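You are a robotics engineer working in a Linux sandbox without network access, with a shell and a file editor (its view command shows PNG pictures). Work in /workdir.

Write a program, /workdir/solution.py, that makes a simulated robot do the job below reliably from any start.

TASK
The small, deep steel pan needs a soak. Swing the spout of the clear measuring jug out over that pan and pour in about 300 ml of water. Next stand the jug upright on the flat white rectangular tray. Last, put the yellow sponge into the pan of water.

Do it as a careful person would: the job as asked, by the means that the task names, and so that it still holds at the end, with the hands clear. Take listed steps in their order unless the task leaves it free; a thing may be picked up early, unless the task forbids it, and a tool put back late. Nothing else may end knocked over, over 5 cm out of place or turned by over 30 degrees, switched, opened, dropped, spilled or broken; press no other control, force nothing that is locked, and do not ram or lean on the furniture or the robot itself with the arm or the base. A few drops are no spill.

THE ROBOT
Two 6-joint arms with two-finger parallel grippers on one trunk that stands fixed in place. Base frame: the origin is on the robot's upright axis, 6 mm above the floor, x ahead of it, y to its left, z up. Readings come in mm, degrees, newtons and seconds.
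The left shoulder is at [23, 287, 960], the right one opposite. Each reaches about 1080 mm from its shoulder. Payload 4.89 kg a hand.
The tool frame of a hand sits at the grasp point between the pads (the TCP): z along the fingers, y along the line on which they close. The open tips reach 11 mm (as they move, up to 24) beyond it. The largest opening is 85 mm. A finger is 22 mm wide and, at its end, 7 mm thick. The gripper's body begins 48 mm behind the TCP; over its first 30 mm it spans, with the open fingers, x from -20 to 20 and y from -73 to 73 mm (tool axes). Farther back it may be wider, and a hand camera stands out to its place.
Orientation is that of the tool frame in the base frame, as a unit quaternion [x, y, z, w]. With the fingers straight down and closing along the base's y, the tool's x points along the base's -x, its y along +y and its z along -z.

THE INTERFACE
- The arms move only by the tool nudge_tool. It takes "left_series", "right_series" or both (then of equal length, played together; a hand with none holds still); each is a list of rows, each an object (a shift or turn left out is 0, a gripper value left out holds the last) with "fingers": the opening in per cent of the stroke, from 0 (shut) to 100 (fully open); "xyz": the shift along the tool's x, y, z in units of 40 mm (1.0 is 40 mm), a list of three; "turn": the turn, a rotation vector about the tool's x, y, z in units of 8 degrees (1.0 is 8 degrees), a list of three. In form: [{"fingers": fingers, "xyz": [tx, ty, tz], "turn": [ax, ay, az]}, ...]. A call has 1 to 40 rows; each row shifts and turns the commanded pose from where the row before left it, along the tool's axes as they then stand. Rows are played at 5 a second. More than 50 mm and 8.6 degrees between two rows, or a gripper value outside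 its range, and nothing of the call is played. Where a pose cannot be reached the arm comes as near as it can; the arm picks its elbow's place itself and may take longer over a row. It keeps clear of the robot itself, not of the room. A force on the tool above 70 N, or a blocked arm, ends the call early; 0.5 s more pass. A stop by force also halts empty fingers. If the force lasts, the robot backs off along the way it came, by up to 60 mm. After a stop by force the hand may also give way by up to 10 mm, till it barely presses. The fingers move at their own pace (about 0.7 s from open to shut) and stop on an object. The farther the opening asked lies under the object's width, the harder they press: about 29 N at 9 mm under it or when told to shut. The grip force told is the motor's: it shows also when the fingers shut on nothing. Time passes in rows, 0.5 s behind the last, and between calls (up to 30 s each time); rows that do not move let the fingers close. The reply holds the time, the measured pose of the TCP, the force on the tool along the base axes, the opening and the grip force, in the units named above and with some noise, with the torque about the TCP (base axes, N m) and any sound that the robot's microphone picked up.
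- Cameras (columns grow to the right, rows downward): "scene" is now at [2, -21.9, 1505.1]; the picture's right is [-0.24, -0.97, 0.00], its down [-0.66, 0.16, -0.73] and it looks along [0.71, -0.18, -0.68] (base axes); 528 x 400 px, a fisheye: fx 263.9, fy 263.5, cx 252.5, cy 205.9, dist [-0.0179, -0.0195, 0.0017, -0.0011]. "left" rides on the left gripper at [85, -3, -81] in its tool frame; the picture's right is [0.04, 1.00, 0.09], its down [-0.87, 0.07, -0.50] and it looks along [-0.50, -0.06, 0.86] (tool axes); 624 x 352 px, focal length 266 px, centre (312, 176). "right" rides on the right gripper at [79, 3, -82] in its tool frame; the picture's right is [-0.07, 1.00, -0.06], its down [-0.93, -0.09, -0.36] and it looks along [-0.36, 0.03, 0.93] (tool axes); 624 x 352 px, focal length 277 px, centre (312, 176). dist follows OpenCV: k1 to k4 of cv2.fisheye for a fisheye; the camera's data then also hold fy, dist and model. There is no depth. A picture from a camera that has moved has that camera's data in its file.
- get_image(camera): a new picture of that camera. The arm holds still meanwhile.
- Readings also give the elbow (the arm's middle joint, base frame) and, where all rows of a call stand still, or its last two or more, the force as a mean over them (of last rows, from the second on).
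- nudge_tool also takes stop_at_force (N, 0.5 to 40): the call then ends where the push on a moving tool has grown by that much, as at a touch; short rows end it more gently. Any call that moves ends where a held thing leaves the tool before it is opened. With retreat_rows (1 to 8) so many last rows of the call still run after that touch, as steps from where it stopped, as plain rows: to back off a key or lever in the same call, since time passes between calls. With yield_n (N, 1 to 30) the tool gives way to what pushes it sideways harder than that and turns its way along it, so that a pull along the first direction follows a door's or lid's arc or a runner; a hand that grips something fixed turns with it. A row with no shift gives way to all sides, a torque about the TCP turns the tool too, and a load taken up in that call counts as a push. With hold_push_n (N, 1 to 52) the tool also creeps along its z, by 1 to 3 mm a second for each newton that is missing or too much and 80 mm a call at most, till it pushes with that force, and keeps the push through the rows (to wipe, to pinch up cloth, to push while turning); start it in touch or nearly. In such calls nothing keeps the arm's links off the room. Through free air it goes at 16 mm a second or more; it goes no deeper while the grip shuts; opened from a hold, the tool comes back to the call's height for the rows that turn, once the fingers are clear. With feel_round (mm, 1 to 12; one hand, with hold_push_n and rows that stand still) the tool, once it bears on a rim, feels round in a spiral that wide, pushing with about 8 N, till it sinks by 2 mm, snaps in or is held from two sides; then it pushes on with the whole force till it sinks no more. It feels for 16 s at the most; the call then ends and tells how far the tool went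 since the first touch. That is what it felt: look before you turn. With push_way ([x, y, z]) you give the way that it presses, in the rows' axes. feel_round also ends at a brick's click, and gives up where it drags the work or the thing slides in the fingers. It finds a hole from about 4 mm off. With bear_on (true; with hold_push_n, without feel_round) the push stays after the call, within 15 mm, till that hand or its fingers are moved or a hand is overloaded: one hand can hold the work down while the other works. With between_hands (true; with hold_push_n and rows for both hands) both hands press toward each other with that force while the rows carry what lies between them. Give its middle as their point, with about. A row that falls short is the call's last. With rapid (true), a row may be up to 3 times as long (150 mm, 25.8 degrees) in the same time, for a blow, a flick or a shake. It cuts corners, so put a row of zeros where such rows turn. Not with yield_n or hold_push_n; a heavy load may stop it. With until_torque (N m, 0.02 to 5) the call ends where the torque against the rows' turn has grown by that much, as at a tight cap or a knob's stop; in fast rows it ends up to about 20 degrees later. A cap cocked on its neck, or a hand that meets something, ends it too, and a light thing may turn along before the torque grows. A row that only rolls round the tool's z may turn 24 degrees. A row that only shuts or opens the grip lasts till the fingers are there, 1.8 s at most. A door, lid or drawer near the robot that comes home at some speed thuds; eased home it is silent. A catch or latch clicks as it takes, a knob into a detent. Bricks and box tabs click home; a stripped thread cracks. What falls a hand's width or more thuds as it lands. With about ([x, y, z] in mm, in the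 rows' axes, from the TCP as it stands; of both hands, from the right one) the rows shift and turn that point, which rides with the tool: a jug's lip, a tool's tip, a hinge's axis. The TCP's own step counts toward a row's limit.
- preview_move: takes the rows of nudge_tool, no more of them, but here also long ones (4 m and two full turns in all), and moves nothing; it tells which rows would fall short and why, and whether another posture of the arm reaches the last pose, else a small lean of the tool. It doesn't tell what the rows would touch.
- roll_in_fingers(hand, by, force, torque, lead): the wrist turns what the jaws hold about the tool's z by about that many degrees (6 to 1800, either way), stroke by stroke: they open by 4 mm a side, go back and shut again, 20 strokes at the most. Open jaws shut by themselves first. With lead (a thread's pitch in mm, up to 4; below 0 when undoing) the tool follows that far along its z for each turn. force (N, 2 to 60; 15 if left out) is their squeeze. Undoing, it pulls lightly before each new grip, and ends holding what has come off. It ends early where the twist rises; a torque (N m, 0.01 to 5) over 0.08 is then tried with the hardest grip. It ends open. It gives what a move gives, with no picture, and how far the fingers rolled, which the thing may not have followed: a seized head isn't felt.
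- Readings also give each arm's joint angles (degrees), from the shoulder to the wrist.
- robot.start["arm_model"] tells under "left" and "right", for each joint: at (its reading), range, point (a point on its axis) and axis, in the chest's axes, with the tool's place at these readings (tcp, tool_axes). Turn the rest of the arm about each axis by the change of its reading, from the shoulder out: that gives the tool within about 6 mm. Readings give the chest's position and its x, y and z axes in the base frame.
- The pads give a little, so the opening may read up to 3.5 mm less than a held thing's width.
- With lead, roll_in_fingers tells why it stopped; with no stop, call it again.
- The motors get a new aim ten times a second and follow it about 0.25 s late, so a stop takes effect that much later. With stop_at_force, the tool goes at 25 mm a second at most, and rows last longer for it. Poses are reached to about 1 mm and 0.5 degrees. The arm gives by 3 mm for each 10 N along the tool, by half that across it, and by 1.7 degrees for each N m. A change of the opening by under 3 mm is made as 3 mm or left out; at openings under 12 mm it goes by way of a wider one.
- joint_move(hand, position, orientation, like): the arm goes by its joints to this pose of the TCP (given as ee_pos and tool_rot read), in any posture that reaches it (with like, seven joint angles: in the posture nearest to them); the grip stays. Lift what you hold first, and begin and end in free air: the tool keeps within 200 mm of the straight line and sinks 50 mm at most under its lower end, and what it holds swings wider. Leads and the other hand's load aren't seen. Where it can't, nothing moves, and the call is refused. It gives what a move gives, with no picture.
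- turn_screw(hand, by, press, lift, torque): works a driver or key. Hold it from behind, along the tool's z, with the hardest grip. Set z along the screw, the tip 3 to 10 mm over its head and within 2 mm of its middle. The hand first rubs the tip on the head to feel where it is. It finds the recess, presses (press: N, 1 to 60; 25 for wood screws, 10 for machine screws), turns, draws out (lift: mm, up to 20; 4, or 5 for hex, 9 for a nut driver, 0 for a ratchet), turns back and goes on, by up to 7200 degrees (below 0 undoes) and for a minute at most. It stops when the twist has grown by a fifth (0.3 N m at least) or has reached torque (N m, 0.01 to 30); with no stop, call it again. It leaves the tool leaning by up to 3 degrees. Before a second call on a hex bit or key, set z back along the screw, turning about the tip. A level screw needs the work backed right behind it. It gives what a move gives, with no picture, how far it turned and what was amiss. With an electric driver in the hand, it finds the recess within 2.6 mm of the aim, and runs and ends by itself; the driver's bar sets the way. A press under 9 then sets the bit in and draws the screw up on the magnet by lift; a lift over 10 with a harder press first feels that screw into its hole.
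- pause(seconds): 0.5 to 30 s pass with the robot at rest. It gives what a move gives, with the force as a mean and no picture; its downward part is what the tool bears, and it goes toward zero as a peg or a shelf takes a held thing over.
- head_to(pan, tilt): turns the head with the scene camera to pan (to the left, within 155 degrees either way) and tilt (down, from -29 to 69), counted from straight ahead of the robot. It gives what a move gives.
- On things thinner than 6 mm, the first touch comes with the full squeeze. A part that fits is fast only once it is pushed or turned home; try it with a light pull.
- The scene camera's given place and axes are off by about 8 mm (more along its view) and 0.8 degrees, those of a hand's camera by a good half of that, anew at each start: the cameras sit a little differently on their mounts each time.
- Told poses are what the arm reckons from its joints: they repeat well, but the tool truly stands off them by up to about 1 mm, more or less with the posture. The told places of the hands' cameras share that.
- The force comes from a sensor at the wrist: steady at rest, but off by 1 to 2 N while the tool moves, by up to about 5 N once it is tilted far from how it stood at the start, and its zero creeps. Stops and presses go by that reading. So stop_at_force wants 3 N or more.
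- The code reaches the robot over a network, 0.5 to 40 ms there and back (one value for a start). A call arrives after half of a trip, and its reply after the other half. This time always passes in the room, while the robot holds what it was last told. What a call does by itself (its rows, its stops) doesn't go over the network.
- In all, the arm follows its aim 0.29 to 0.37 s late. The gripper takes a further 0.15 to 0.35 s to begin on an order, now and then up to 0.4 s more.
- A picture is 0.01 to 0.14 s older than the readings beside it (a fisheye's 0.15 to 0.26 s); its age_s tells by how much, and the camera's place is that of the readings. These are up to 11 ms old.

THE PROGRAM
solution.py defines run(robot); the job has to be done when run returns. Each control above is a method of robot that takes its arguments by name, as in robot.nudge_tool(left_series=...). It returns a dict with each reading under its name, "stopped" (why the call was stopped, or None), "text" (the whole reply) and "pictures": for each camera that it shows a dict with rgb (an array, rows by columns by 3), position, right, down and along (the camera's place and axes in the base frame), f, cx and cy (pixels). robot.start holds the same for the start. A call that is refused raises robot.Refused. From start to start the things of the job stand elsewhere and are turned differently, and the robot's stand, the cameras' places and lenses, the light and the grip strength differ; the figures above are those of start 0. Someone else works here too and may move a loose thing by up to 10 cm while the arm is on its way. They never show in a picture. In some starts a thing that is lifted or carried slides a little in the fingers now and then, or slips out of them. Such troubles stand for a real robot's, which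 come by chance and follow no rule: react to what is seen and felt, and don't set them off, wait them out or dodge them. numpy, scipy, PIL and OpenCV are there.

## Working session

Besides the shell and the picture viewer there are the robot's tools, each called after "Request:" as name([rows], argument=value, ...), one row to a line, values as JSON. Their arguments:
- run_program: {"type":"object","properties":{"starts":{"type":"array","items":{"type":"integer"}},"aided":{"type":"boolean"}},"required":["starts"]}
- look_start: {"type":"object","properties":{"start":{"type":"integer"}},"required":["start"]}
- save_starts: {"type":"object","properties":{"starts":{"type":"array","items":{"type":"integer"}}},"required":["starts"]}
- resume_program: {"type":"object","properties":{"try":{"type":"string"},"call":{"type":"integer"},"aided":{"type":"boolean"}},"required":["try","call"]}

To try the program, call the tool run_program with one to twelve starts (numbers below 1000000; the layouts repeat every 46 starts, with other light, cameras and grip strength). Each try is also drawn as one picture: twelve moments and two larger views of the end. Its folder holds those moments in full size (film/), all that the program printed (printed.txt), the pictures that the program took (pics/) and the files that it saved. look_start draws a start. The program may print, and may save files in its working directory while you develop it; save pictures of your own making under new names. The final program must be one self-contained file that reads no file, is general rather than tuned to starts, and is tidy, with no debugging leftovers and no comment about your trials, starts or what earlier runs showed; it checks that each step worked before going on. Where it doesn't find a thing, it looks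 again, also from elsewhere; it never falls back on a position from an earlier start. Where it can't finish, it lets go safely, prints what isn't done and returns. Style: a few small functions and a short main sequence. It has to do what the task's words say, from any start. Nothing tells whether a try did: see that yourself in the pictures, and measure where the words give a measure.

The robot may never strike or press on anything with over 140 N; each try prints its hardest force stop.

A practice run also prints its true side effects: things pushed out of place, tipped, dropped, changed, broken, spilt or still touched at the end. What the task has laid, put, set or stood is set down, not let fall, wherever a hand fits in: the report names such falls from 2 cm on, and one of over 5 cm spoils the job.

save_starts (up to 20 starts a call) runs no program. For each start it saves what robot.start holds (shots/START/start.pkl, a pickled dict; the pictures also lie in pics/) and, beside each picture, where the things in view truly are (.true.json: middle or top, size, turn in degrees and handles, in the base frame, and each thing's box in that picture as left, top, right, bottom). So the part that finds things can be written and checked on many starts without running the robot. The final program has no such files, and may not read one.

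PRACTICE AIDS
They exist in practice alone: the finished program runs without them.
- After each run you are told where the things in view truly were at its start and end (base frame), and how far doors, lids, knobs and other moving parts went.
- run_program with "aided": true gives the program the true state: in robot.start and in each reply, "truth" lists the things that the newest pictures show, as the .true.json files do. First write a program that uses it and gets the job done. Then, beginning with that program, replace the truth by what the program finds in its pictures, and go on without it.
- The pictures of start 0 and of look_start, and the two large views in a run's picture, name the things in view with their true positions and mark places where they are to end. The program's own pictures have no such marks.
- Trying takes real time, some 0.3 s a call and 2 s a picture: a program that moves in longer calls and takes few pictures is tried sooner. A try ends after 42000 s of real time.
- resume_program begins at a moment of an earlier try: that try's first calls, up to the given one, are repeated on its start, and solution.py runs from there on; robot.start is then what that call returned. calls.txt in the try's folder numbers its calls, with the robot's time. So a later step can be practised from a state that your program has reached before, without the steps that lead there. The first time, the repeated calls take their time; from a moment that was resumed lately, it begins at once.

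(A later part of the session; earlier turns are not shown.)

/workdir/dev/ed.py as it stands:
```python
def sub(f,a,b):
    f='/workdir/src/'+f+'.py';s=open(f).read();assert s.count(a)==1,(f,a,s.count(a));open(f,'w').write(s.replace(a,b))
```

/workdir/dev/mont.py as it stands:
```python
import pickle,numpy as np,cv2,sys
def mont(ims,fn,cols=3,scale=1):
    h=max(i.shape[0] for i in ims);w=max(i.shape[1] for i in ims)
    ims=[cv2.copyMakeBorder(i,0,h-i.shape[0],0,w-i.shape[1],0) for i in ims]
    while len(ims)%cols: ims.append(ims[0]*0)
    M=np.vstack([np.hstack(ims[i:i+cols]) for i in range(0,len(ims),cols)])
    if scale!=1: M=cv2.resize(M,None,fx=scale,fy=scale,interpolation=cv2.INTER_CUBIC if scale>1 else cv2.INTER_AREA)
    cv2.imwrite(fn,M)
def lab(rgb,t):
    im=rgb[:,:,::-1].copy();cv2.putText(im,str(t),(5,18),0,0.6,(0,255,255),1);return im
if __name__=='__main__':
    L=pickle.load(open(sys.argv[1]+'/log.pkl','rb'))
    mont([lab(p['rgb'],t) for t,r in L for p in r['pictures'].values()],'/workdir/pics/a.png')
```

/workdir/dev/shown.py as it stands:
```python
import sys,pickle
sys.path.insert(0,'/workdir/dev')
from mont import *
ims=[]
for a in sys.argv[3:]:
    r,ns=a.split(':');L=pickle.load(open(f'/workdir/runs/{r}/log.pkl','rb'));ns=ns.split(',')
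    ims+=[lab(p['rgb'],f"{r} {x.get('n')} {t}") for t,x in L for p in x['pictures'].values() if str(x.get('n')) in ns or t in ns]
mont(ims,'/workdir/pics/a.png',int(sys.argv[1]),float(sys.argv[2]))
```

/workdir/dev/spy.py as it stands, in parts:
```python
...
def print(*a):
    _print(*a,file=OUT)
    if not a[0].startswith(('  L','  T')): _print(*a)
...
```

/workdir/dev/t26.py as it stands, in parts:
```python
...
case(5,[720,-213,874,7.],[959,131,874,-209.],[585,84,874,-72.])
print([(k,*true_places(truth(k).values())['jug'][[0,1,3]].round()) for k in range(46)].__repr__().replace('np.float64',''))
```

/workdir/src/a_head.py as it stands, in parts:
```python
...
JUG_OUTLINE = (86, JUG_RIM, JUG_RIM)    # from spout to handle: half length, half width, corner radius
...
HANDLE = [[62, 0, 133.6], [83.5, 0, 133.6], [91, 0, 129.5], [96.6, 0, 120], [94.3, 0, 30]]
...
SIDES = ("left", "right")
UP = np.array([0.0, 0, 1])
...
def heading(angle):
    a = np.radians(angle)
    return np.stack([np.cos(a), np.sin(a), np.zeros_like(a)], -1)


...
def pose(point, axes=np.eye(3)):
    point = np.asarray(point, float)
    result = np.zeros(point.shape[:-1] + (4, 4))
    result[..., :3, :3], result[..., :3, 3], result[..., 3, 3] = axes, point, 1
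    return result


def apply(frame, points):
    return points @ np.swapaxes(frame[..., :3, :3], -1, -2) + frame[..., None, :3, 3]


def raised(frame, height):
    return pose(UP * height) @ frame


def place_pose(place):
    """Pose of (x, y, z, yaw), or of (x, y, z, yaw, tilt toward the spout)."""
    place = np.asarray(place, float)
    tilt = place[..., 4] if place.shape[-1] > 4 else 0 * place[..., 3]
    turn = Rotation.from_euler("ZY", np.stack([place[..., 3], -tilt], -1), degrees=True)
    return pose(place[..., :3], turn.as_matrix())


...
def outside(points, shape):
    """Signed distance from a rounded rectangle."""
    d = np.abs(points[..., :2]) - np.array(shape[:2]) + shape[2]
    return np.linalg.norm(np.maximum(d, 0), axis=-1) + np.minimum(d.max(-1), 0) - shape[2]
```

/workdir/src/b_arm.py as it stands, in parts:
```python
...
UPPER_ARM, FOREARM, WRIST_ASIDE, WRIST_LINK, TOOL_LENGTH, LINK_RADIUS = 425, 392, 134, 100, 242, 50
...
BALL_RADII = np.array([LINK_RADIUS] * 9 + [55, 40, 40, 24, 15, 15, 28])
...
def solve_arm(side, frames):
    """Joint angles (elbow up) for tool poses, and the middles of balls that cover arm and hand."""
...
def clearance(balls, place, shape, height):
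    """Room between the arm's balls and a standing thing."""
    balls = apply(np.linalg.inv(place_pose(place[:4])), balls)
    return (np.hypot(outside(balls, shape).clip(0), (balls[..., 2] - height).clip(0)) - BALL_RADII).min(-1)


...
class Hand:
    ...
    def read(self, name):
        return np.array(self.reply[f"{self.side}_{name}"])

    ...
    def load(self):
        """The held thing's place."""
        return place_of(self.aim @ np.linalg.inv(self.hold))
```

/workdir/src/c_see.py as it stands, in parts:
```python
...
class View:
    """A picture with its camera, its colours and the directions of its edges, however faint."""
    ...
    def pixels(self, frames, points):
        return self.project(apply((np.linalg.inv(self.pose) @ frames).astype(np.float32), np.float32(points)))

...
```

View /workdir/pics/a.png

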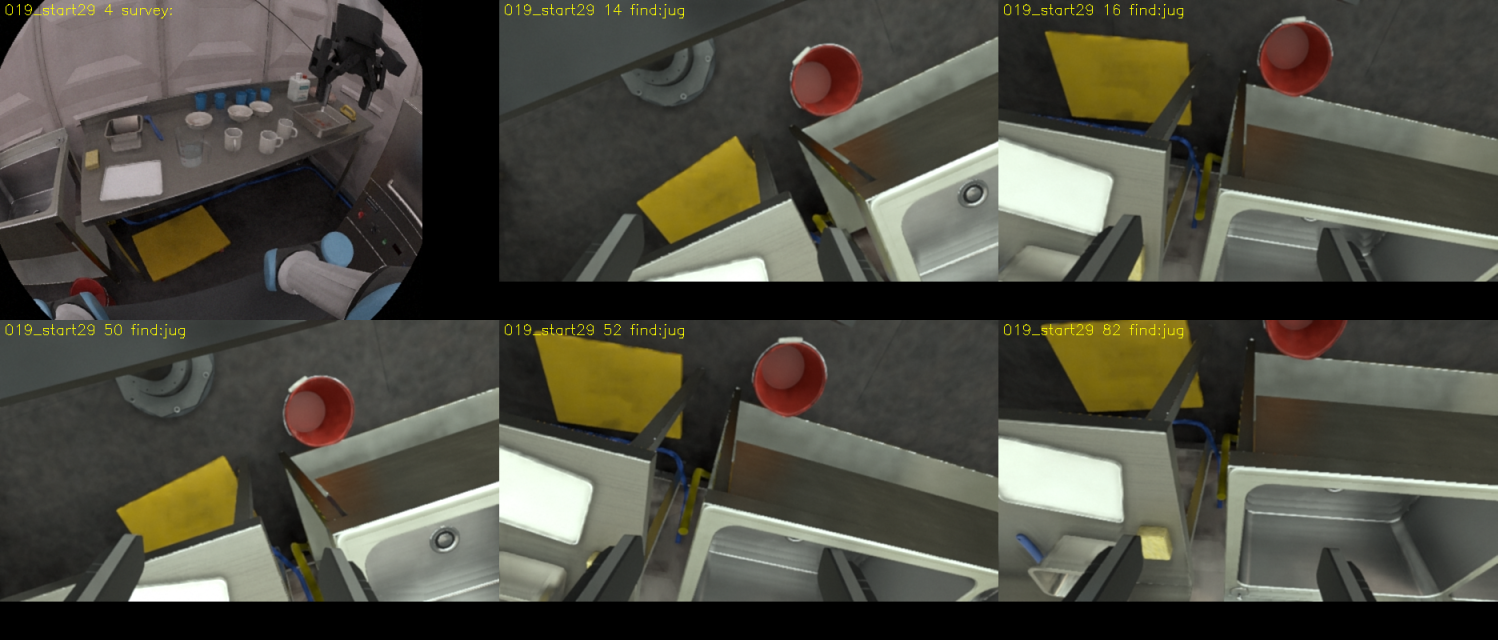

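```bash
cd /workdir; for r in 019_start38 019_start39 019_start30 019_start28; do echo "== $r"; grep -v "survey\|weigh" runs/$r/spy.txt | cut -c1-220 | sed 's/np.float64//; s/array//g' | awk -v r=$r '{ if (r=="019_start30" && NR<52) next; if (r=="019_start39" && (NR<22||NR>52)) next; if (r=="019_start28" && (NR<12||NR>22)) next; print }'; done
```

```text
== 019_start38
  L 6 find pan 1 [-1.4 -1.8 -0.2 -0.8] [] 0.83 
  L 8 find pan 2 [-1.1 -1.7 -0.4 -0.8] [] 0.81 [0.8, 0.83]
  L 10 find tray 1 [-0.8 -2.1  0.2 -0.1] [] 0.78 
  L 12 find tray 2 [-1.  -1.8  1.6 -0.6] [] 0.77 [0.77, 0.77]
  L 14 find jug 1 [ 0.3 -0.2  1.  -1.9] [59.5] 0.48 
  L 16 find jug 2 [-0.6 -0.3  1.6 -0.8] [59.3] 0.48 [0.5, 0.47]
CASE dropC
  L 19 has_moved jug 1 [0.8 2.5 1.6 0.3] [59.3] 0.4 
  L 19 has_moved jug 1 [0.9 2.5 1.6 0.3] [59.3] 0.4 
  L 21 has_moved jug 1 [1.3 0.9 1.6 3.3] [59.3] 0.45 
  L 21 has_moved jug 1 [1.3 1.  1.6 3.3] [59.3] 0.45 
  L 21 take_jug jug 4 [-0.1 -0.4  1.  -1.1] [58.] 0.45 [0.5, 0.36, 0.49, 0.47]
  T 25 65.8 grip (9.9, 23.2, 95)
  L 28 has_moved pan 1 [-6.6 20.2 -5.  -1.3] [] 0.59 
  L 28 has_moved pan 1 [-6.8 20.6 -5.  -1.1] [] 0.59 
  T 28 70.4 needed ('right', (11.1), ([96. ,  9. , 93.7]), ([ 0. , -6.9, -7.2]), 'dn', ([ 894. ,  133.2, 1044.7,  110. ,   25. ]))
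  L 38 has_moved pan 1 [-6.5 19.8 -5.  -1.3] [] 0.58 
  L 38 has_moved pan 1 [-6.5 20.2 -5.  -1.2] [] 0.58 
  L 51 has_moved pan 1 [-8.3 18.9 -5.   0. ] [] 0.56 
  L 51 has_moved pan 1 [-8.2 19.1 -5.  -0.2] [] 0.56 
  L 64 has_moved tray 1 [-8.5 20.9 -5.   0.9] [] 0.39 
  L 64 has_moved tray 1 [-8.5 20.9 -5.   0.9] [] 0.39 
  T 64 134.5 needed ('right', (13.1), ([96. ,  9. , 93.7]), ([ 0. , -6.9, -7.2]), 'dn', ([ 588. ,  -45.8, 1026.6,  105. ,    0. ]))
  L 66 has_moved tray 1 [-9.5 19.6 -5.   0.8] [] 0.39 
  L 66 has_moved tray 1 [-9.5 19.7 -5.   0.8] [] 0.39 
  T 70 151.2 grip (28.5, 0.1, 102)
  L 74 find jug 1 [-1.3  0.6 -0.4 -0.4] [11.1] 0.62 
  L 76 find jug 2 [-1.   0.2 -0.4 -0.3] [10.3] 0.55 [0.48, 0.62]
  L 76 stand_jug tray 2 [ 1.5 -3.4  1.6  0.4] [] 0.65 [0.57, 0.74]
  L 81 find pan 1 [-1.1 -1.7 -1.1 -0.4] [] 0.81 
  L 83 find pan 2 [-1.  -1.6 -0.9 -0.6] [] 0.81 [0.8, 0.81]
  L 83 sponge_in_pan sponge 2 [ 165.  -137.6    8.1  -52.4] [] 0.0 [0.0, 0.0]
  L 85 find sponge 1 [-2.7  0.1  3.6 -0.3] [] 0.94 
  L 87 find sponge 2 [-2.7 -0.6  3.5 -0.3] [] 0.91 [0.88, 0.93]
  T 87 187.4 needed ('right', (-1.7), ([25.2,  0. , 33. ]), ([ 5.4,  0. , -8.4]), 'up', ([973.1,  -4.6, 893.1,  32.8,  -0. ]))
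  L 90 has_moved sponge 1 [ 2.7  0.7  3.5 -0.4] [] 0.91 
  L 90 has_moved sponge 1 [ 2.7  0.7  3.5 -0.2] [] 0.91 
  L 92 has_moved sponge 1 [ 1.2  0.2  3.5 -0.3] [] 0.38 
  L 92 has_moved sponge 1 [ 1.2  0.1  3.5 -0.3] [] 0.38 
  NOTE 93 ['the right forearm leant on something, up to 15 N']
  NOTE 94 ['the right forearm leant on something, up to 18 N']
  T 94 217.0 grip (42.2, 7.1, 42)
  NOTE 95 ['the right forearm leant on something, up to 5 N']
INJECT dropC 96
  T 100 236.8 grip (75.5, 0.0, 211)
  T 101 238.6 grip (40.3, 0.1, 211)
Trouble: the load slipped out of the fingers.
  L 106 find pan 1 [-0.9 -2.  -1.  -0.6] [] 0.8 
  L 108 find pan 2 [-1.  -1.8 -0.5 -0.4] [] 0.79 [0.78, 0.8]
  L 108 sponge_in_pan sponge 2 [ 1.9 -4.7 -3.5 -3.3] [] 0.74 [0.74, 0.74]
Done.
== 019_start39
  L 63 has_moved tray 1 [ 14.1 -45.1  -1.    3.4] [] 0.46 
  T 63 127.4 needed ('left', (24.9), ([96. , -9. , 93.7]), ([ 0. ,  6.9, -7.2]), 'dn', ([ 561.8,  110. , 1018.7,  255. ,    0. ]))
  L 65 has_moved tray 1 [ 8.1 -1.5 -1.   1. ] [] 0.21 
  L 65 has_moved tray 1 [  18.5 -103.7   -1.     5.8] [] 0.3 
  T 69 144.5 grip (27.5, 0.0, 103)
  L 73 find jug 1 [ 0.6 -1.1  1.7 -0.2] [16.] 0.44 
  L 75 find jug 2 [ 1.  -1.2  1.7 -0.3] [16.9] 0.41 [0.38, 0.44]
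  L 75 stand_jug tray 2 [-1.7  0.2 -2.3 -0.2] [] 0.66 [0.65, 0.68]
  L 80 find pan 1 [-1.1  0.9  2.3  0. ] [] 0.7 
  L 82 find pan 2 [-1.2  1.   2.   0.1] [] 0.71 [0.72, 0.7]
  L 82 sponge_in_pan sponge 2 [ 124.8 -176.    11.     9.6] [] 0.0 [0.0, 0.0]
  L 84 find sponge 1 [-1.9  1.2  4.  -1. ] [] 0.9 
  L 86 find sponge 2 [-1.9  0.9  3.6 -0.2] [] 0.88 [0.85, 0.9]
INJECT panC 86
  T 86 179.6 needed ('left', (3.7), ([-0.2,  0. , 33. ]), ([ 2.7,  0. , -9.6]), 'up', ([920.5,   9.1, 892. ,  -3.7,  -0. ]))
  L 88 has_moved sponge 1 [-0.7 -1.   3.6 -0.2] [] 0.92 
  L 88 has_moved sponge 1 [-0.7 -0.9  3.6 -0.2] [] 0.92 
  L 90 has_moved sponge 1 [ 0.3 -0.3  3.6 -0.3] [] 0.81 
  L 90 has_moved sponge 1 [ 0.3 -0.2  3.6 -0.2] [] 0.81 
  T 92 203.3 grip (43.2, 8.2, 35)
  NOTE 97 ['left hand out of reach, approached as far as the arm can: row 3 (row 3: joint 6 at its end (1 is at the shoulder); short by 19.0 mm and 1.0 degrees)']
Trouble: the left arm fell short: out of reach.
  NOTE 99 ['left hand out of reach, approached as far as the arm can: row 31 (row 31: joint 3 at its end (1 is at the shoulder); short by 1.0 mm and 5.0 degrees)']
Trouble: the left arm fell short: out of reach.
  L 104 find pan 1 [-1.1  1.3  2.2 -0.2] [] 0.71 
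  L 106 find pan 2 [-1.3  1.   2.  -0.4] [] 0.72 [0.74, 0.7]
  L 106 sponge_in_pan sponge 2 [ 649.7 -158.   891.   -63.6] [] 0.0 [0.0, 0.0]
  L 108 find sponge 1 [ -14.9 -121.9  877.8   67. ] [] 0.15 
  L 110 find sponge 2 [-25.3 -87.6 884.  -65. ] [] 0.08 [0.08, 0.09]
  L 112 find sponge 2 [-30.4 -95.8 885.7  25.5] [] 0.09 [0.12, 0.06]
  L 114 find sponge 2 [-29.2 -92.  878.2  25.1] [] 0.09 [0.07, 0.12]
== 019_start30
  L 121 find sponge 2 [-4.3  0.   2.6  0.1] [] 0.92 [0.91, 0.93]
  T 121 267.3 needed ('left', (2.8), ([14.,  0., 33.]), ([ 3.5,  0. , -9.4]), 'up', ([924.7, -13.8, 892.5,  -5.6,  -0. ]))
  L 123 has_moved sponge 1 [1.1 1.7 2.6 0.2] [] 0.94 
  L 123 has_moved sponge 1 [1.1 1.8 2.6 0.2] [] 0.94 
  L 125 has_moved sponge 1 [ 0.2  0.9  2.6 -0. ] [] 0.68 
  L 125 has_moved sponge 1 [ 0.2  0.9  2.6 -0.1] [] 0.68 
  T 127 291.7 grip (42.0, 9.0, 37)
  NOTE 130 ['left hand out of reach, approached as far as the arm can: row 6 (row 6: joint 6 at its end (1 is at the shoulder); short by 6.0 mm and 2.0 degrees)']
  L 132 has_moved pan 1 [ 1.2  0.8 -1.5  1. ] [] 0.42 
  L 132 has_moved pan 1 [ 1.2  0.8 -1.5  1. ] [] 0.42 
  T 134 310.8 grip (74.9, 0.1, 45)
  L 137 find pan 1 [-2.8 -0.8 -1.6 -0.1] [] 0.79 
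  L 139 find pan 2 [-2.9 -0.8 -1.   0. ] [] 0.79 [0.79, 0.79]
  L 139 sponge_in_pan sponge 2 [-3.4 -1.1 -0.6  0.5] [] 0.86 [0.85, 0.87]
Done.
== 019_start28
  L 21 take_jug jug 4 [-2.1 -2.  -0.3  0.3] [52.4] 0.38 [0.26, 0.17, 0.48, 0.63]
  T 25 67.2 grip (10.4, 20.9, 96)
INJECT panA 27
  T 27 71.9 needed ('left', (21.7), ([ 96. , -10.2,  95.9]), ([ 0. ,  7.9, -6.2]), 'dn', ([ 853.7, -195.8, 1036.7,  250. ,   25. ]))
  L 37 has_moved pan 1 [ 18.2 -68.9   3.   14.2] [] 0.02 
  L 37 has_moved pan 1 [10.3 23.3  3.   0.3] [] 0.31 
  L 50 has_moved pan 1 [ 18.2 -68.8   3.   14.2] [] 0.01 
  L 50 has_moved pan 1 [13.  23.6  3.   8.8] [] 0.32 
  L 63 has_moved tray 1 [ 8.9 -8.   3.  -0.3] [] 0.66 
  L 63 has_moved tray 1 [ 8.9 -8.2  3.  -0.1] [] 0.66 
  T 63 133.5 needed ('left', (22.0), ([ 96. , -10.2,  95.9]), ([ 0. ,  7.9, -6.2]), 'dn', ([ 563.8,    7.1, 1019.6,  255. ,    0. ]))
```

```bash
cd /workdir; for d in runs/019_* runs/017_*; do echo "$d $(grep ' weigh ' $d/spy.txt | sed 's/.*weigh (//; s/np.float64//; s/[(),]//g' | tr '\n' '|') $(grep AMOUNT $d/spy.txt) $(grep -m1 ' grip ' $d/spy.txt | sed 's/.*grip//') $(grep 'needed' $d/spy.txt | grep '25. *\]' | sed 's/np.float64//; s/array//g' | cut -d'(' -f2,5,6| cut -c1-100)"; done; cd dev; python3 shown.py 3 0.9 019_start38:16,21,38,51,64,74,76,92,108
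```

```text
runs/019_start0 576 515.0|387 403.0|288 272.0|   AMOUNT by level 321 by weight 300 from 484  (10.4, 29.0, 95) 'right', ([ 0. , -8.5, -5.3]), 'dn', ([ 916.6,   95.8, 1036.1,  120. ,   25. ]))
runs/019_start14 586 854.0|421 676.0|308 576.0|   AMOUNT by level 283 by weight 300 from 417  (10.5, 29.0, 98) 'right', ([ 0. , -7.9, -6.2]), 'dn', ([ 895.9,  141.7, 1043.9,  120. ,   25. ]))
runs/019_start28 495 286.0|310 88.0|222 15.0|   AMOUNT by level 308 by weight 300 from 376  (10.4, 20.9, 96) 'left', ([ 0. ,  7.9, -6.2]), 'dn', ([ 853.7, -195.8, 1036.7,  250. ,   25. ]))
runs/019_start29    (0.0, 28.3, 98) 
runs/019_start30 725 780.0|488 647.0|405 516.0|   AMOUNT by level 327 by weight 300 from 495  (10.1, 28.6, 95) 'left', ([ 0. ,  7.9, -6.2]), 'dn', ([ 860.7, -148.1, 1045.1,  250. ,   25. ]))
runs/019_start32 652 755.0|456 581.0|336 504.0|   AMOUNT by level 318 by weight 300 from 469  (10.4, 34.3, 97) 'left', ([ 0. ,  7.9, -6.2]), 'dn', ([ 777.4, -203.7, 1047.1,  250. ,   25. ]))
runs/019_start34 621 556.0|453 432.0|328 298.0|   AMOUNT by level 301 by weight 300 from 458  (10.0, 25.0, 95) 'left', ([ 0. ,  7.9, -6.2]), 'dn', ([ 762.9, -196.2, 1043.6,  250. ,   25. ]))
runs/019_start36 629 785.0|442 602.0|328 415.0|   AMOUNT by level 305 by weight 300 from 463  (10.4, 25.1, 95) 'left', ([ 0. ,  7.9, -6.2]), 'dn', ([ 915.8,  -48.6, 1046.3,  250. ,   25. ]))
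runs/019_start37 689 898.0|507 716.0|379 622.0|   AMOUNT by level 321 by weight 300 from 480  (9.9, 36.9, 94) 'right', ([ 0. , -6.9, -7.2]), 'dn', ([ 869.7,   47. , 1044.9,   90. ,   25. ]))
runs/019_start38 588 635.0|389 514.0|287 370.0|   AMOUNT by level 391 by weight 300 from 424  (9.9, 23.2, 95) 'right', ([ 0. , -6.9, -7.2]), 'dn', ([ 894. ,  133.2, 1044.7,  110. ,   25. ]))
runs/019_start39 620 583.0|433 401.0|322 293.0|   AMOUNT by level 310 by weight 300 from 395  (10.4, 21.0, 95) 'left', ([ 0. ,  6.9, -7.2]), 'dn', ([ 871.2,  -82.1, 1042.8,  260. ,   25. ]))
runs/019_start45 611 494.0|403 296.0|309 281.0|   AMOUNT by level 305 by weight 300 from 398  (28.3, 0.2, 135) 'left', ([ 0. ,  7.9, -6.2]), 'dn', ([ 941.5,  -49.6, 1033.3,  250. ,   25. ]))
runs/017_start100 594 627.0|405 498.0|325 335.0|   AMOUNT by level 305 by weight 300 from 397  (10.5, 21.1, 95) 'left', ([ 0. ,  6.9, -7.2]), 'up', ([ 877.3,  -44.9, 1035.2,  270. ,   25. ]))
runs/017_start102 577 357.0|421 242.0|308 147.0|   AMOUNT by level 306 by weight 300 from 439  (10.4, 23.8, 96) 'right', ([ 0. , -7.9, -6.2]), 'dn', ([ 874.9,  177.9, 1032.9,  110. ,   25. ]))
runs/017_start103 667 780.0|467 635.0|368 493.0|   AMOUNT by level 301 by weight 300 from 490  (10.3, 38.3, 95) 'right', ([ 0. , -7.9, -6.2]), 'dn', ([ 827.8,  164.4, 1039.1,  100. ,   25. ]))
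runs/017_start104 555 582.0|365 421.0|275 309.0|   AMOUNT by level 313 by weight 300 from 375  (10.4, 25.1, 96) 'left', ([ 0. , -7.9, -6.2]), 'dn', ([ 923.7,  382. , 1050.8,  100. ,   25. ]))
runs/017_start24 555 416.0|355 354.0|252 243.0|   AMOUNT by level 286 by weight 300 from 369  (10.1, 24.6, 95) 'right', ([ 0. , -6.9, -7.2]), 'dn', ([ 892.7,   94. , 1034.1,  110. ,   25. ]))
runs/017_start41 654 632.0|484 477.0|379 407.0|   AMOUNT by level 289 by weight 300 from 488  (10.3, 25.6, 97) 'left', ([ 0. , -7.9, -6.2]), 'dn', ([ 992.1,  330.5, 1040.3,  100. ,   25. ]))
runs/017_start94 638 593.0|444 475.0|358 339.0|   AMOUNT by level 306 by weight 300 from 404  (10.4, 20.0, 98) 'left', ([ 0. ,  7.9, -6.2]), 'dn', ([ 965. ,   21.8, 1049.1,  260. ,   25. ]))
runs/017_start95 621 459.0|414 304.0|323 225.0|   AMOUNT by level 290 by weight 300 from 404  (10.4, 19.4, 97) 'right', ([ 0. , -6.9, -7.2]), 'dn', ([ 789.9,  178.7, 1032.6,  100. ,   25. ]))
runs/017_start96 476 404.0|308 238.0|204 108.0|   AMOUNT by level 313 by weight 300 from 374  (10.4, 25.9, 96) 'left', ([ 0. ,  7.9, -6.2]), 'dn', ([ 896.7,  -95.4, 1049.4,  260. ,   25. ]))
runs/017_start97 581 825.0|382 700.0|300 580.0|   AMOUNT by level 319 by weight 300 from 372  (10.4, 41.7, 94) 'left', ([ 0. ,  6.9, -7.2]), 'dn', ([ 927.9,  -34.6, 1035.3,  260. ,   25. ]))
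runs/017_start98 651 776.0|468 618.0|363 550.0|   AMOUNT by level 307 by weight 300 from 454  (10.6, 33.7, 94) 'left', ([ 0. ,  6.9, -7.2]), 'dn', ([ 787.9,  690.2, 1040.9,  320. ,   25. ]))
runs/017_start99 540 883.0|353 658.0|260 567.0|   AMOUNT by level 313 by weight 300 from 407  (10.4, 32.2, 96) 'right', ([ 0. , -7.9, -6.2]), 'dn', ([ 857.7,  175.8, 1041.2,  120. ,   25. ]))
```

View /workdir/pics/a.png

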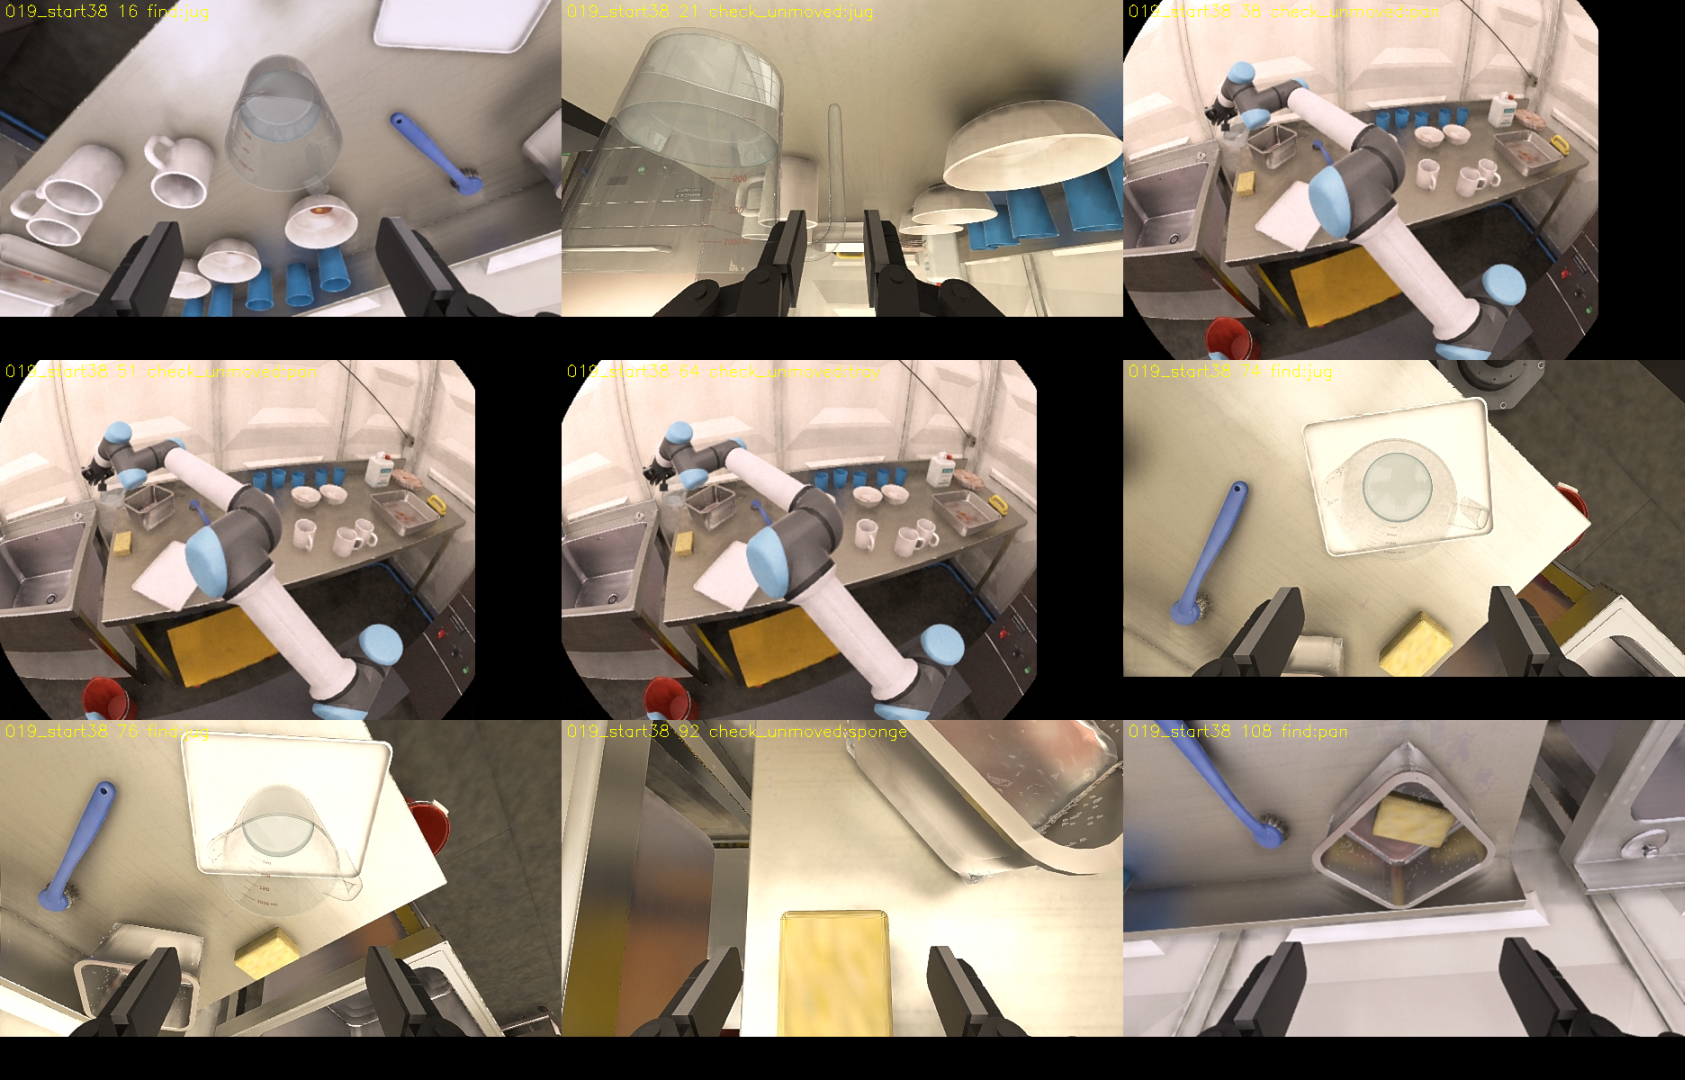

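View /workdir/runs/019_start38/film.png

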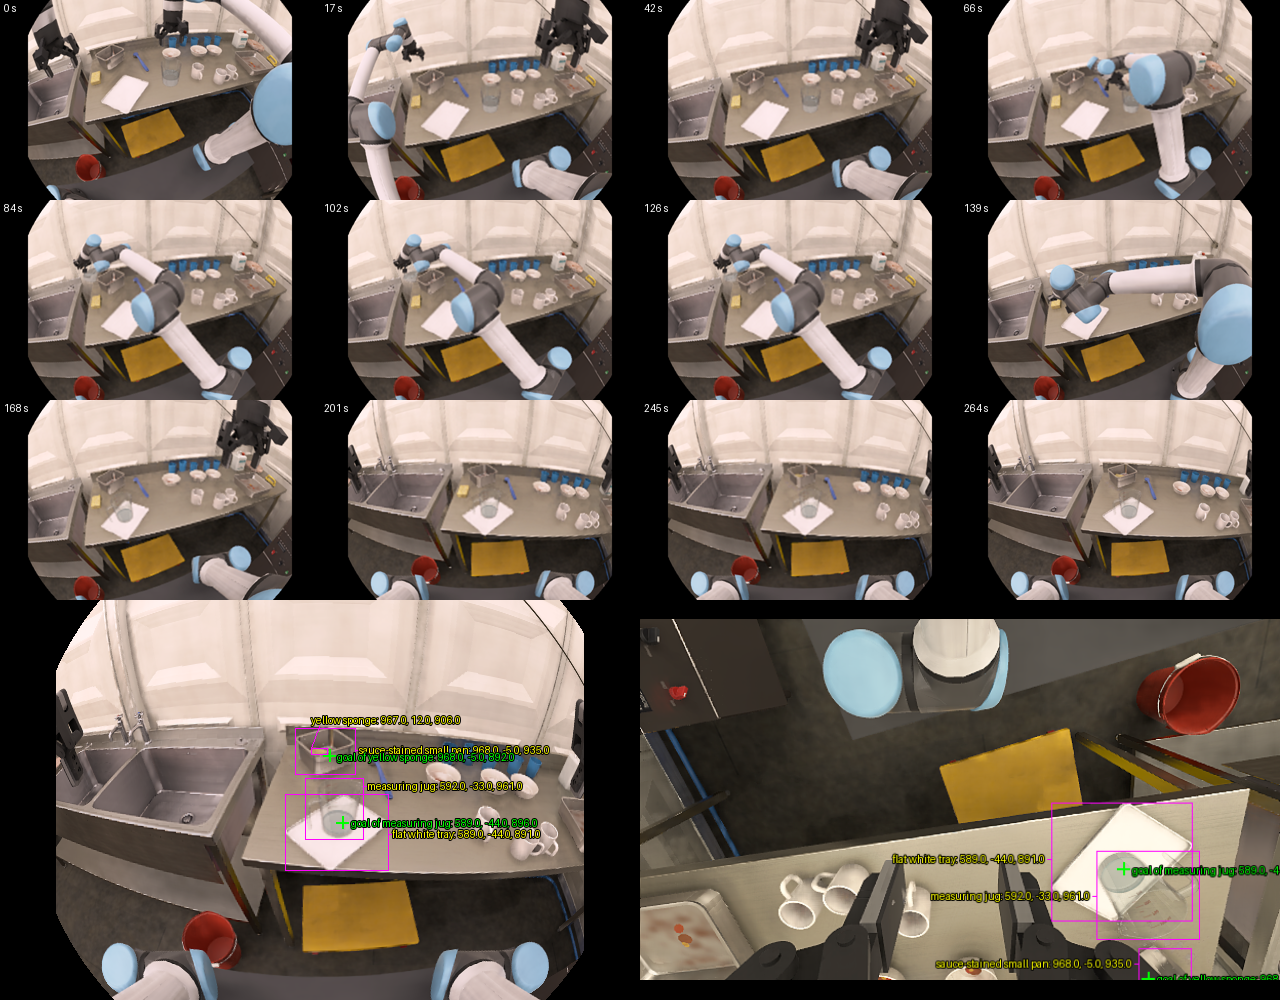

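```bash
cd /workdir/dev; cat > t34.py <<'EOF'
import sys,pickle,glob
for f in ('a_head','b_arm','c_see','d_plan'): exec(open(f'/workdir/src/{f}.py').read())
np.set_printoptions(suppress=True,precision=0,linewidth=200)
for r in sorted(glob.glob('../runs/01[679]_*')):
    L=pickle.load(open(r+'/log.pkl','rb'))
    S=[x for t,x in L if t in('check_unmoved:sponge','look_again:sponge')]
    if not S: continue
    x=S[1];(side,_),=x['pictures'].items();g=raised(x['tool'][side],-50);J,B=solve_arm(side,g);jug=x['T']['jug']
    b=apply(np.linalg.inv(place_pose(jug)),B-16*heading(jug[3]));c=np.hypot(outside(b,JUG_OUTLINE).clip(0),(b[:,2]-145).clip(0))-BALL_RADII
    print(r[8:],side,J,c[:10])
    if '019_start38' in r: print(b,x.keys())
s=pickle.load(open('../shots/38/start.pkl','rb'));print(s['arm_model']['right'],s['right_elbow'],s['right_joint angles'])
F=pose(s['right_ee_pos'],Rotation.from_quat(s['right_tool_rot']).as_matrix());print(solve_arm('right',F))
EOF
python3 t34.py
```

```text
016_start0 right [  29.   57.   46.  123.  101. -150.] [247. 255. 180. 111.  63.  43.  25.  29.  51.  96.]
016_start1 left [  -1.   36.   82.  132.   95. -162.] [307. 368. 291. 217. 146.  85.  42.  41.  35.  92.]
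016_start14 left [  12.   43.   71.  134.   95. -167.] [311. 376. 299. 224. 154.  94.  51.  29.  20. 111.]
016_start23 right [  27.   60.   39.  118.  102. -149.] [272. 294. 215. 140.  74.  42.  29.  29.  28.  83.]
016_start24 left [  12.   40.   78.  137.   94. -167.] [325. 361. 281. 203. 130.  69.  30.  30.  23.  76.]
016_start31 left [   8.   43.   70.  131.   94. -168.] [285. 348. 271. 196. 128.  73.  37.  36.  28. 100.]
016_start33 left [   9.   46.   64.  128.   93. -167.] [269. 342. 268. 199. 139.  93.  72.  44.  24. 144.]
016_start35 left [  11.   38.   79.  132.   93. -168.] [324. 352. 274. 198. 129.  78.  43.  43.  40.  84.]
016_start41 left [   7.   46.   66.  132.   94. -167.] [272. 326. 250. 178. 113.  65.  38.  29.  20. 113.]
016_start42 left [  12.   37.   81.  137.   95. -167.] [338. 386. 306. 228. 153.  86.  35.  34.  25.  86.]
016_start45 left [   5.   40.   80.  140.   95. -166.] [290. 334. 256. 182. 116.  64.  26.  24.  15. 100.]
016_start9 right [  30.   56.   49.  126.  105. -148.] [220. 247. 171. 102.  54.  34.  24.  21.  24. 111.]
017_start100 left [  1.  37.  77. 119.  90.   5.] [298. 373. 302. 236. 179. 136. 112.  84.  64. 174.]
017_start102 left [  7.  35.  82. 125.  91.   9.] [325. 378. 302. 229. 162. 106.  65.  59.  56. 116.]
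017_start103 left [  7.  41.  70. 116.  91.  10.] [263. 313. 243. 182. 134. 102.  89.  78.  68. 159.]
017_start104 left [  3.  39.  71. 118.  91.   8.] [315. 371. 295. 223. 158. 105.  72.  65.  62. 120.]
017_start24 left [  12.   42.   74.  134.   94. -168.] [309. 347. 269. 193. 123.  69.  33.  33.  25.  85.]
017_start41 left [   7.   45.   67.  129.   94. -167.] [284. 337. 260. 187. 123.  73.  43.  37.  30. 112.]
017_start94 left [   2.   30.   90.  134.   93. -166.] [305. 345. 269. 197. 133.  84.  45.  44.  38. 111.]
017_start95 left [  7.  37.  76. 113.  90.  11.] [293. 349. 277. 212. 157. 116.  93.  81.  76. 151.]
017_start96 left [   8.   36.   83.  137.   94. -167.] [307. 363. 286. 212. 143.  84.  43.  33.  25. 109.]
017_start97 left [   7.   36.   84.  139.   95. -164.] [320. 384. 307. 232. 162. 100.  54.  31.  22. 115.]
017_start98 left [-42.  16. 107. 124.  89.  -1.] [373. 448. 373. 301. 234. 174. 127.  92.  74. 165.]
017_start99 left [  8.  34.  81. 122.  91.   6.] [302. 358. 285. 216. 156. 109.  79.  66.  62. 138.]
019_start0 right [  30.   57.   48.  126.  104. -149.] [230. 248. 172. 104.  58.  37.  21.  45.  79.  97.]
019_start14 left [  12.   43.   71.  134.   95. -168.] [315. 380. 303. 228. 157.  96.  52.  29.  21. 110.]
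019_start28 right [  34.   65.   35.  125.  106. -150.] [185. 170.  98.  44.  25.  12.  26.  59. 104. 116.]
019_start30 left [  10.   44.   68.  132.   95. -168.] [325. 406. 331. 258. 186. 119.  65.  32.  20. 108.]
019_start32 left [ 12.  43.  65. 116.  91.  10.] [339. 406. 330. 256. 187. 127.  83.  59.  54. 121.]
019_start34 left [ 11.  46.  60. 110.  91.  11.] [317. 390. 316. 246. 183. 131.  99.  73.  65. 143.]
019_start36 left [   8.   36.   84.  139.   94. -167.] [339. 403. 324. 248. 174. 107.  54.  30.  22. 105.]
019_start37 right [  26.   59.   41.  120.  101. -152.] [235. 255. 178. 107.  54.  37.  23.  23.  31.  93.]
019_start38 right [  32.   60.   44.  130.  110. -146.] [232. 217. 144.  80.  35.  17.  18.  54. 104. 106.]
[[  64.  307.  275.]
 [ -94.  279.  285.]
 [ -54.  208.  267.]
 [ -14.  138.  249.]
 [  26.   68.  230.]
 [  66.   -2.  212.]
 [ 107.  -72.  193.]
 [ 166.  -61.  193.]
 [ 234.  -26.  182.]
 [ 126. -154.  248.]
 [ 104. -194.  177.]
 [  90. -220.  130.]
 [ 103. -197.   93.]
 [  25. -215.   88.]
 [ 130. -273.   88.]
 [  49. -295.  160.]] dict_keys(['stopped', 'text', 'taken', 'truth', 'pictures', 'n', 'T', 'raw', 'width', 'tool'])
019_start39 left [   4.   34.   84.  133.   94. -166.] [320. 386. 310. 237. 170. 112.  71.  48.  39. 131.]
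019_start45 left [   5.   39.   80.  140.   96. -164.] [292. 335. 258. 184. 117.  66.  28.  27.  18. 101.]
{'at': [-0.06, -8.42, 0.0, 86.46, 78.08, 90.03, -0.06], 'range': [[-170.0, 170.0], [-95.0, 112.0], [0.0, 0.0], [2.0, 164.0], [-66.0, 273.0], [-170.0, 170.0], [-175.0, 175.0]], 'point': [[60.0, -420.0, 0.0], [60.2, -282.0, 0.0], [60.2, -282.0, 0.0], [-2.2, -412.9, 420.4], [381.2, -413.3, 501.7], [381.4, -286.3, 501.7], [481.5, -286.5, 401.8]], 'axis': [[0.0, 0.0, 1.0], [0.0011, 1.0, 0.0], [0.0, 0.0, 0.0], [0.0011, 1.0, 0.0], [-0.0011, -1.0, 0.0], [-1.0, 0.0011, -0.0009], [0.0009, -0.0005, -1.0]], 'slides': [False, False, False, False, False, False, False], 'tcp': [481.6, -286.6, 259.7], 'tool_axes': [[-1.0, 0.0, -0.0009], [0.0, 1.0, -0.0005], [0.0009, -0.0005, -1.0]]} [-2.0, -413.0, 1380.0] [-0.1, -8.4, 0.0, 86.5, 78.1, 90.0, -0.1]
(array([-0., -8., 87., 78., 90., -0.]), array([[  -3., -260., 1370.],
       [  -3., -420., 1380.],
       [  74., -393., 1397.],
       [ 151., -367., 1413.],
       [ 227., -340., 1429.],
       [ 304., -313., 1445.],
       [ 381., -286., 1461.],
       [ 381., -226., 1461.],
       [ 356., -152., 1461.],
       [ 481., -287., 1475.],
       [ 481., -287., 1390.],
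       [ 481., -287., 1335.],
       [ 523., -287., 1318.],
       [ 481., -227., 1285.],
       [ 481., -347., 1285.],
       [ 393., -287., 1314.]]))
```

```bash
cd /workdir/dev; cat > t35.py <<'EOF'
import sys,pickle,glob
for f in ('a_head','b_arm','c_see','d_plan'): exec(open(f'/workdir/src/{f}.py').read())
from mont import *
np.set_printoptions(suppress=True,precision=0,linewidth=200)
for r in sorted(glob.glob('../runs/01[679]_*')):
    L=pickle.load(open(r+'/log.pkl','rb'))
    S=[x for t,x in L if t.startswith('survey')]
    a=[x for t,x in L if t=='find:jug'][-1];d=L[-1][1]['T']['jug']-a['T']['jug']
    if abs(d).max()>1: print(r,a['T']['jug'],L[-1][1]['T']['jug'])
ims=[]
for r,n in (('019_start38',38),('019_start38',66),('019_start28',37),('019_start28',65),('019_start29',4),('019_start29',22)):
    x=[x for t,x in pickle.load(open(f'../runs/{r}/log.pkl','rb')) if x['n']==n][0];v=View(x['pictures']['scene']);im=cv2.resize(v.picture['rgb'],None,fx=1.5,fy=1.5)
    for s in SIDES:
        B=solve_arm(s,x['tool'][s])[1]
        for b,rad in zip(B,BALL_RADII):
            ray=b-v.pose[:3,3];u=np.cross(ray,UP);u/=np.linalg.norm(u);w=np.cross(ray,u);w/=np.linalg.norm(w);t=np.linspace(0,6.3,30)[:,None]
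            q=v.pixels(np.eye(4)[None],b+rad*(u*np.cos(t)+w*np.sin(t)))[0]*1.5
            cv2.polylines(im,[np.c_[q.real,q.imag].astype(np.int32)],False,(255,0,0))
    ims.append(lab(im,f'{r} {n}'))
mont(ims,'/workdir/pics/a.png',3,.8)
EOF
python3 - <<'EOF'
import sys; sys.path.insert(0,'/workdir/dev')
from ed import sub
sub('b_arm','end = wrist - WRIST_LINK * link\n','end = wrist - WRIST_LINK * link - WRIST_ASIDE * aside\n')
EOF
python3 t35.py
```

```text
../runs/019_start38 [599. -47. 889. 112.] [599. -48. 889. 114.]
```

View /workdir/pics/a.png

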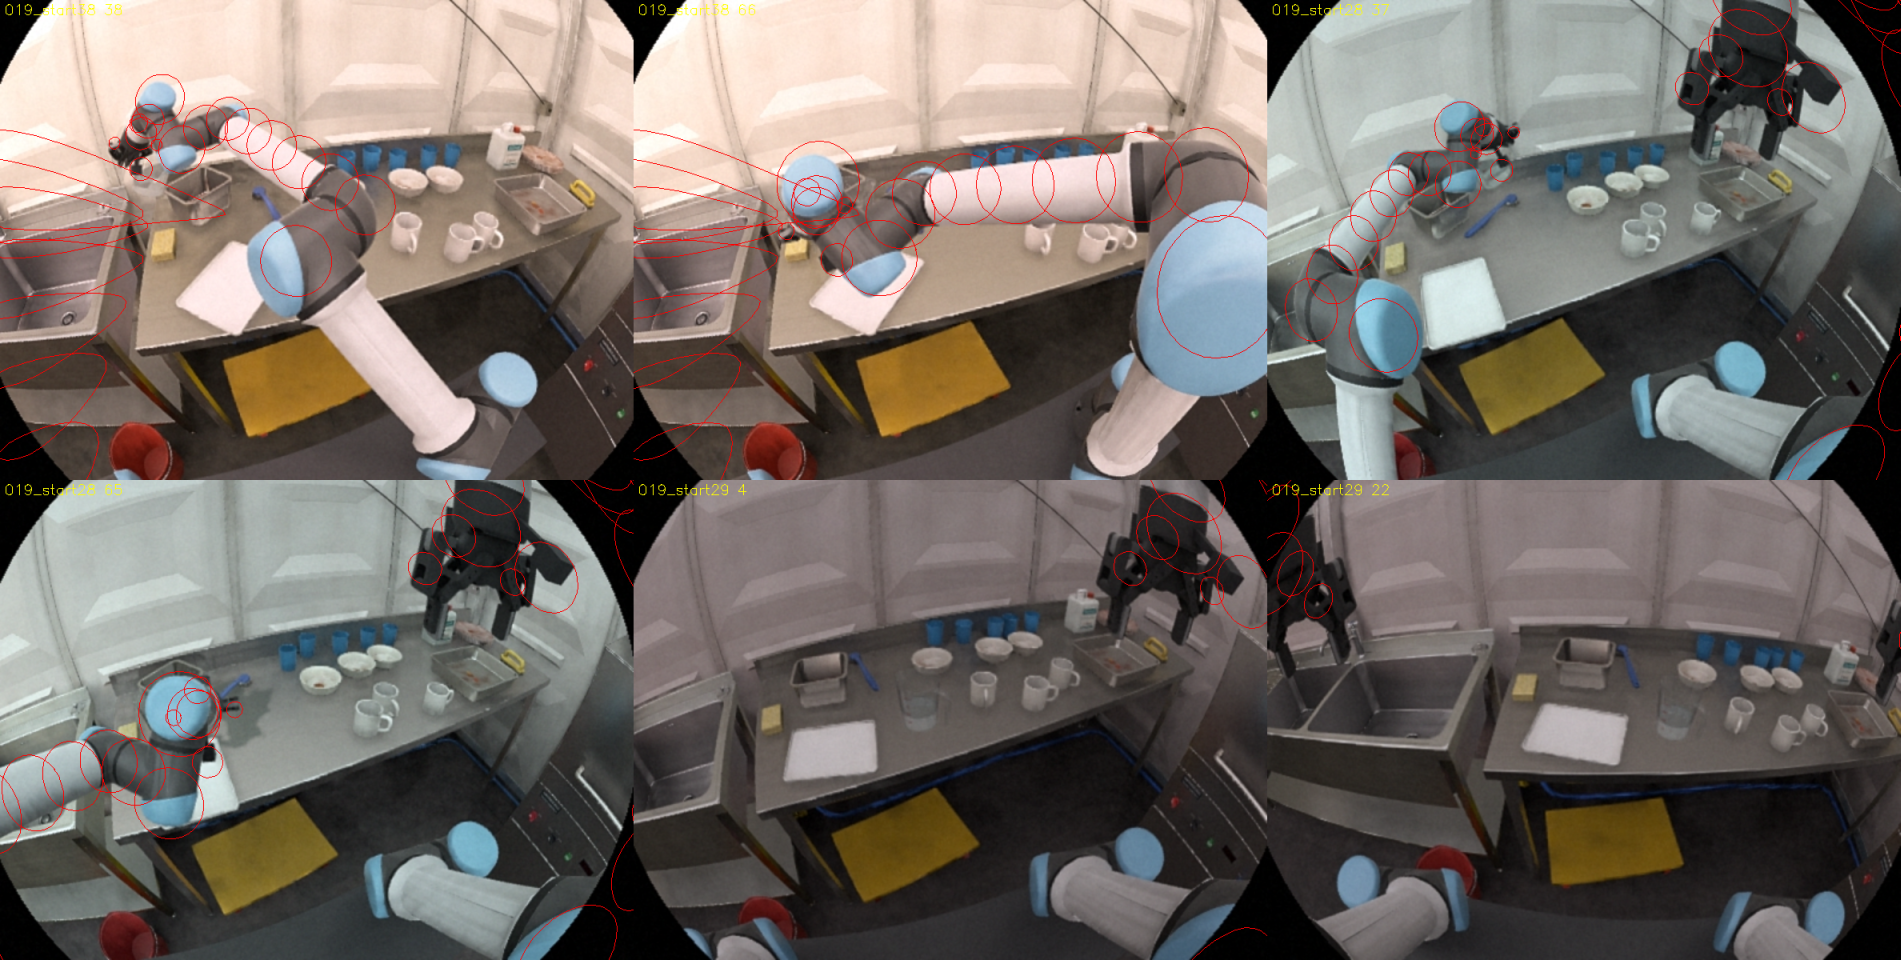

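```bash
cd /workdir/dev; cat > t36.py <<'EOF'
import sys,pickle,glob
for f in ('a_head','b_arm','c_see','d_plan'): exec(open(f'/workdir/src/{f}.py').read())
np.set_printoptions(suppress=True,precision=0,linewidth=200)
a=np.arange(0.,361,3);P=np.vstack([heading(a)*(60+11*np.exp(-((a-180)/18)**2))[:,None]+UP*145,np.array(HANDLE)+[0,10,5],np.array(HANDLE)+[0,-10,5]])
out=[]
for r in sorted(glob.glob('../runs/01[679]_*')):
    L=pickle.load(open(r+'/log.pkl','rb'))
    S=[x for t,x in L if t in('check_unmoved:sponge','look_again:sponge')]
    if not S: continue
    x=S[1];(side,_),=x['pictures'].items();g=raised(x['tool'][side],-50);J,B=solve_arm(side,g);Q=apply(place_pose(x['T']['jug']),P)
    d=lambda i,j:round(np.linalg.norm(np.linspace(B[i],B[j],50)[:,None]-Q,axis=-1).min())
    out.append((d(1,6),d(6,7),d(7,8),d(8,9),r[8:],side,round(clearance(B-16*heading(x['T']['jug'][3]),x['T']['jug'],JUG_OUTLINE,145))))
for o in sorted(out,key=lambda o:min(o[:4]))[:14]: print(o)
EOF
python3 t36.py; cat t21.py; grep -h "leant\|hardest press" ../runs/*/printed.txt | cut -c1-200 | head
```

```text
(64, 69, 53, 54, '019_start28', 'right', 5)
(56, 58, 61, 68, '019_start38', 'right', -2)
(112, 92, 57, 57, '016_start9', 'right', 7)
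(73, 67, 59, 59, '019_start0', 'right', 9)
(105, 82, 65, 65, '019_start37', 'right', 14)
(154, 111, 66, 66, '016_start45', 'left', 15)
(95, 79, 67, 67, '016_start0', 'right', 17)
(153, 111, 68, 68, '019_start45', 'left', 18)
(153, 111, 73, 73, '016_start24', 'left', 22)
(105, 81, 76, 85, '016_start23', 'right', 21)
(165, 120, 77, 77, '017_start24', 'left', 25)
(170, 121, 79, 79, '016_start42', 'left', 27)
(188, 138, 82, 82, '017_start96', 'left', 32)
(145, 110, 87, 87, '016_start35', 'left', 22)
from fake import *
for s in map(int,sys.argv[1:]):
    T=true_places(truth(s).values());jug=np.array([*T['tray'][:3],110.]);t=time.time()
    p=plan_sponge(T['sponge'],T['pan'],jug);t=time.time()-t
    print(s,T['pan'][:2],p.side,round(p.score),'fall',round((p.goal[-1]@[0,0,17.5,1])[2]-T['pan'][2]-26.5),'tilt',round(place_of(p.goal[-1])[4]),'hold',p.hold[0,3].round(),place_of(p.hold)[4].round(),solve_arm(p.side,p.goal@p.hold)[0][[0,-1]].ravel(),round(t,1),flush=True)
  NOTE 91 ['the right forearm leant on something, up to 81 N', 'hardest press of base, trunk or arm so far: 80 N', 'stopped in row 11 (right hand): the arm was blocked (forearm on something outside); 
  NOTE 92 ['hardest press of base, trunk or arm so far: 80 N']
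  NOTE 93 ['hardest press of base, trunk or arm so far: 80 N']
  NOTE 94 ['hardest press of base, trunk or arm so far: 80 N']
  NOTE 95 ['hardest press of base, trunk or arm so far: 80 N']
  NOTE 97 ['hardest press of base, trunk or arm so far: 80 N']
  NOTE 99 ['hardest press of base, trunk or arm so far: 80 N']
  NOTE 102 ['hardest press of base, trunk or arm so far: 80 N', "stopped in row 22 (right hand): the force on the tool changed by as much as was asked; the commanded pose now lies on the row's line, a
  NOTE 104 ['hardest press of base, trunk or arm so far: 80 N']
  NOTE 106 ['hardest press of base, trunk or arm so far: 80 N']
```

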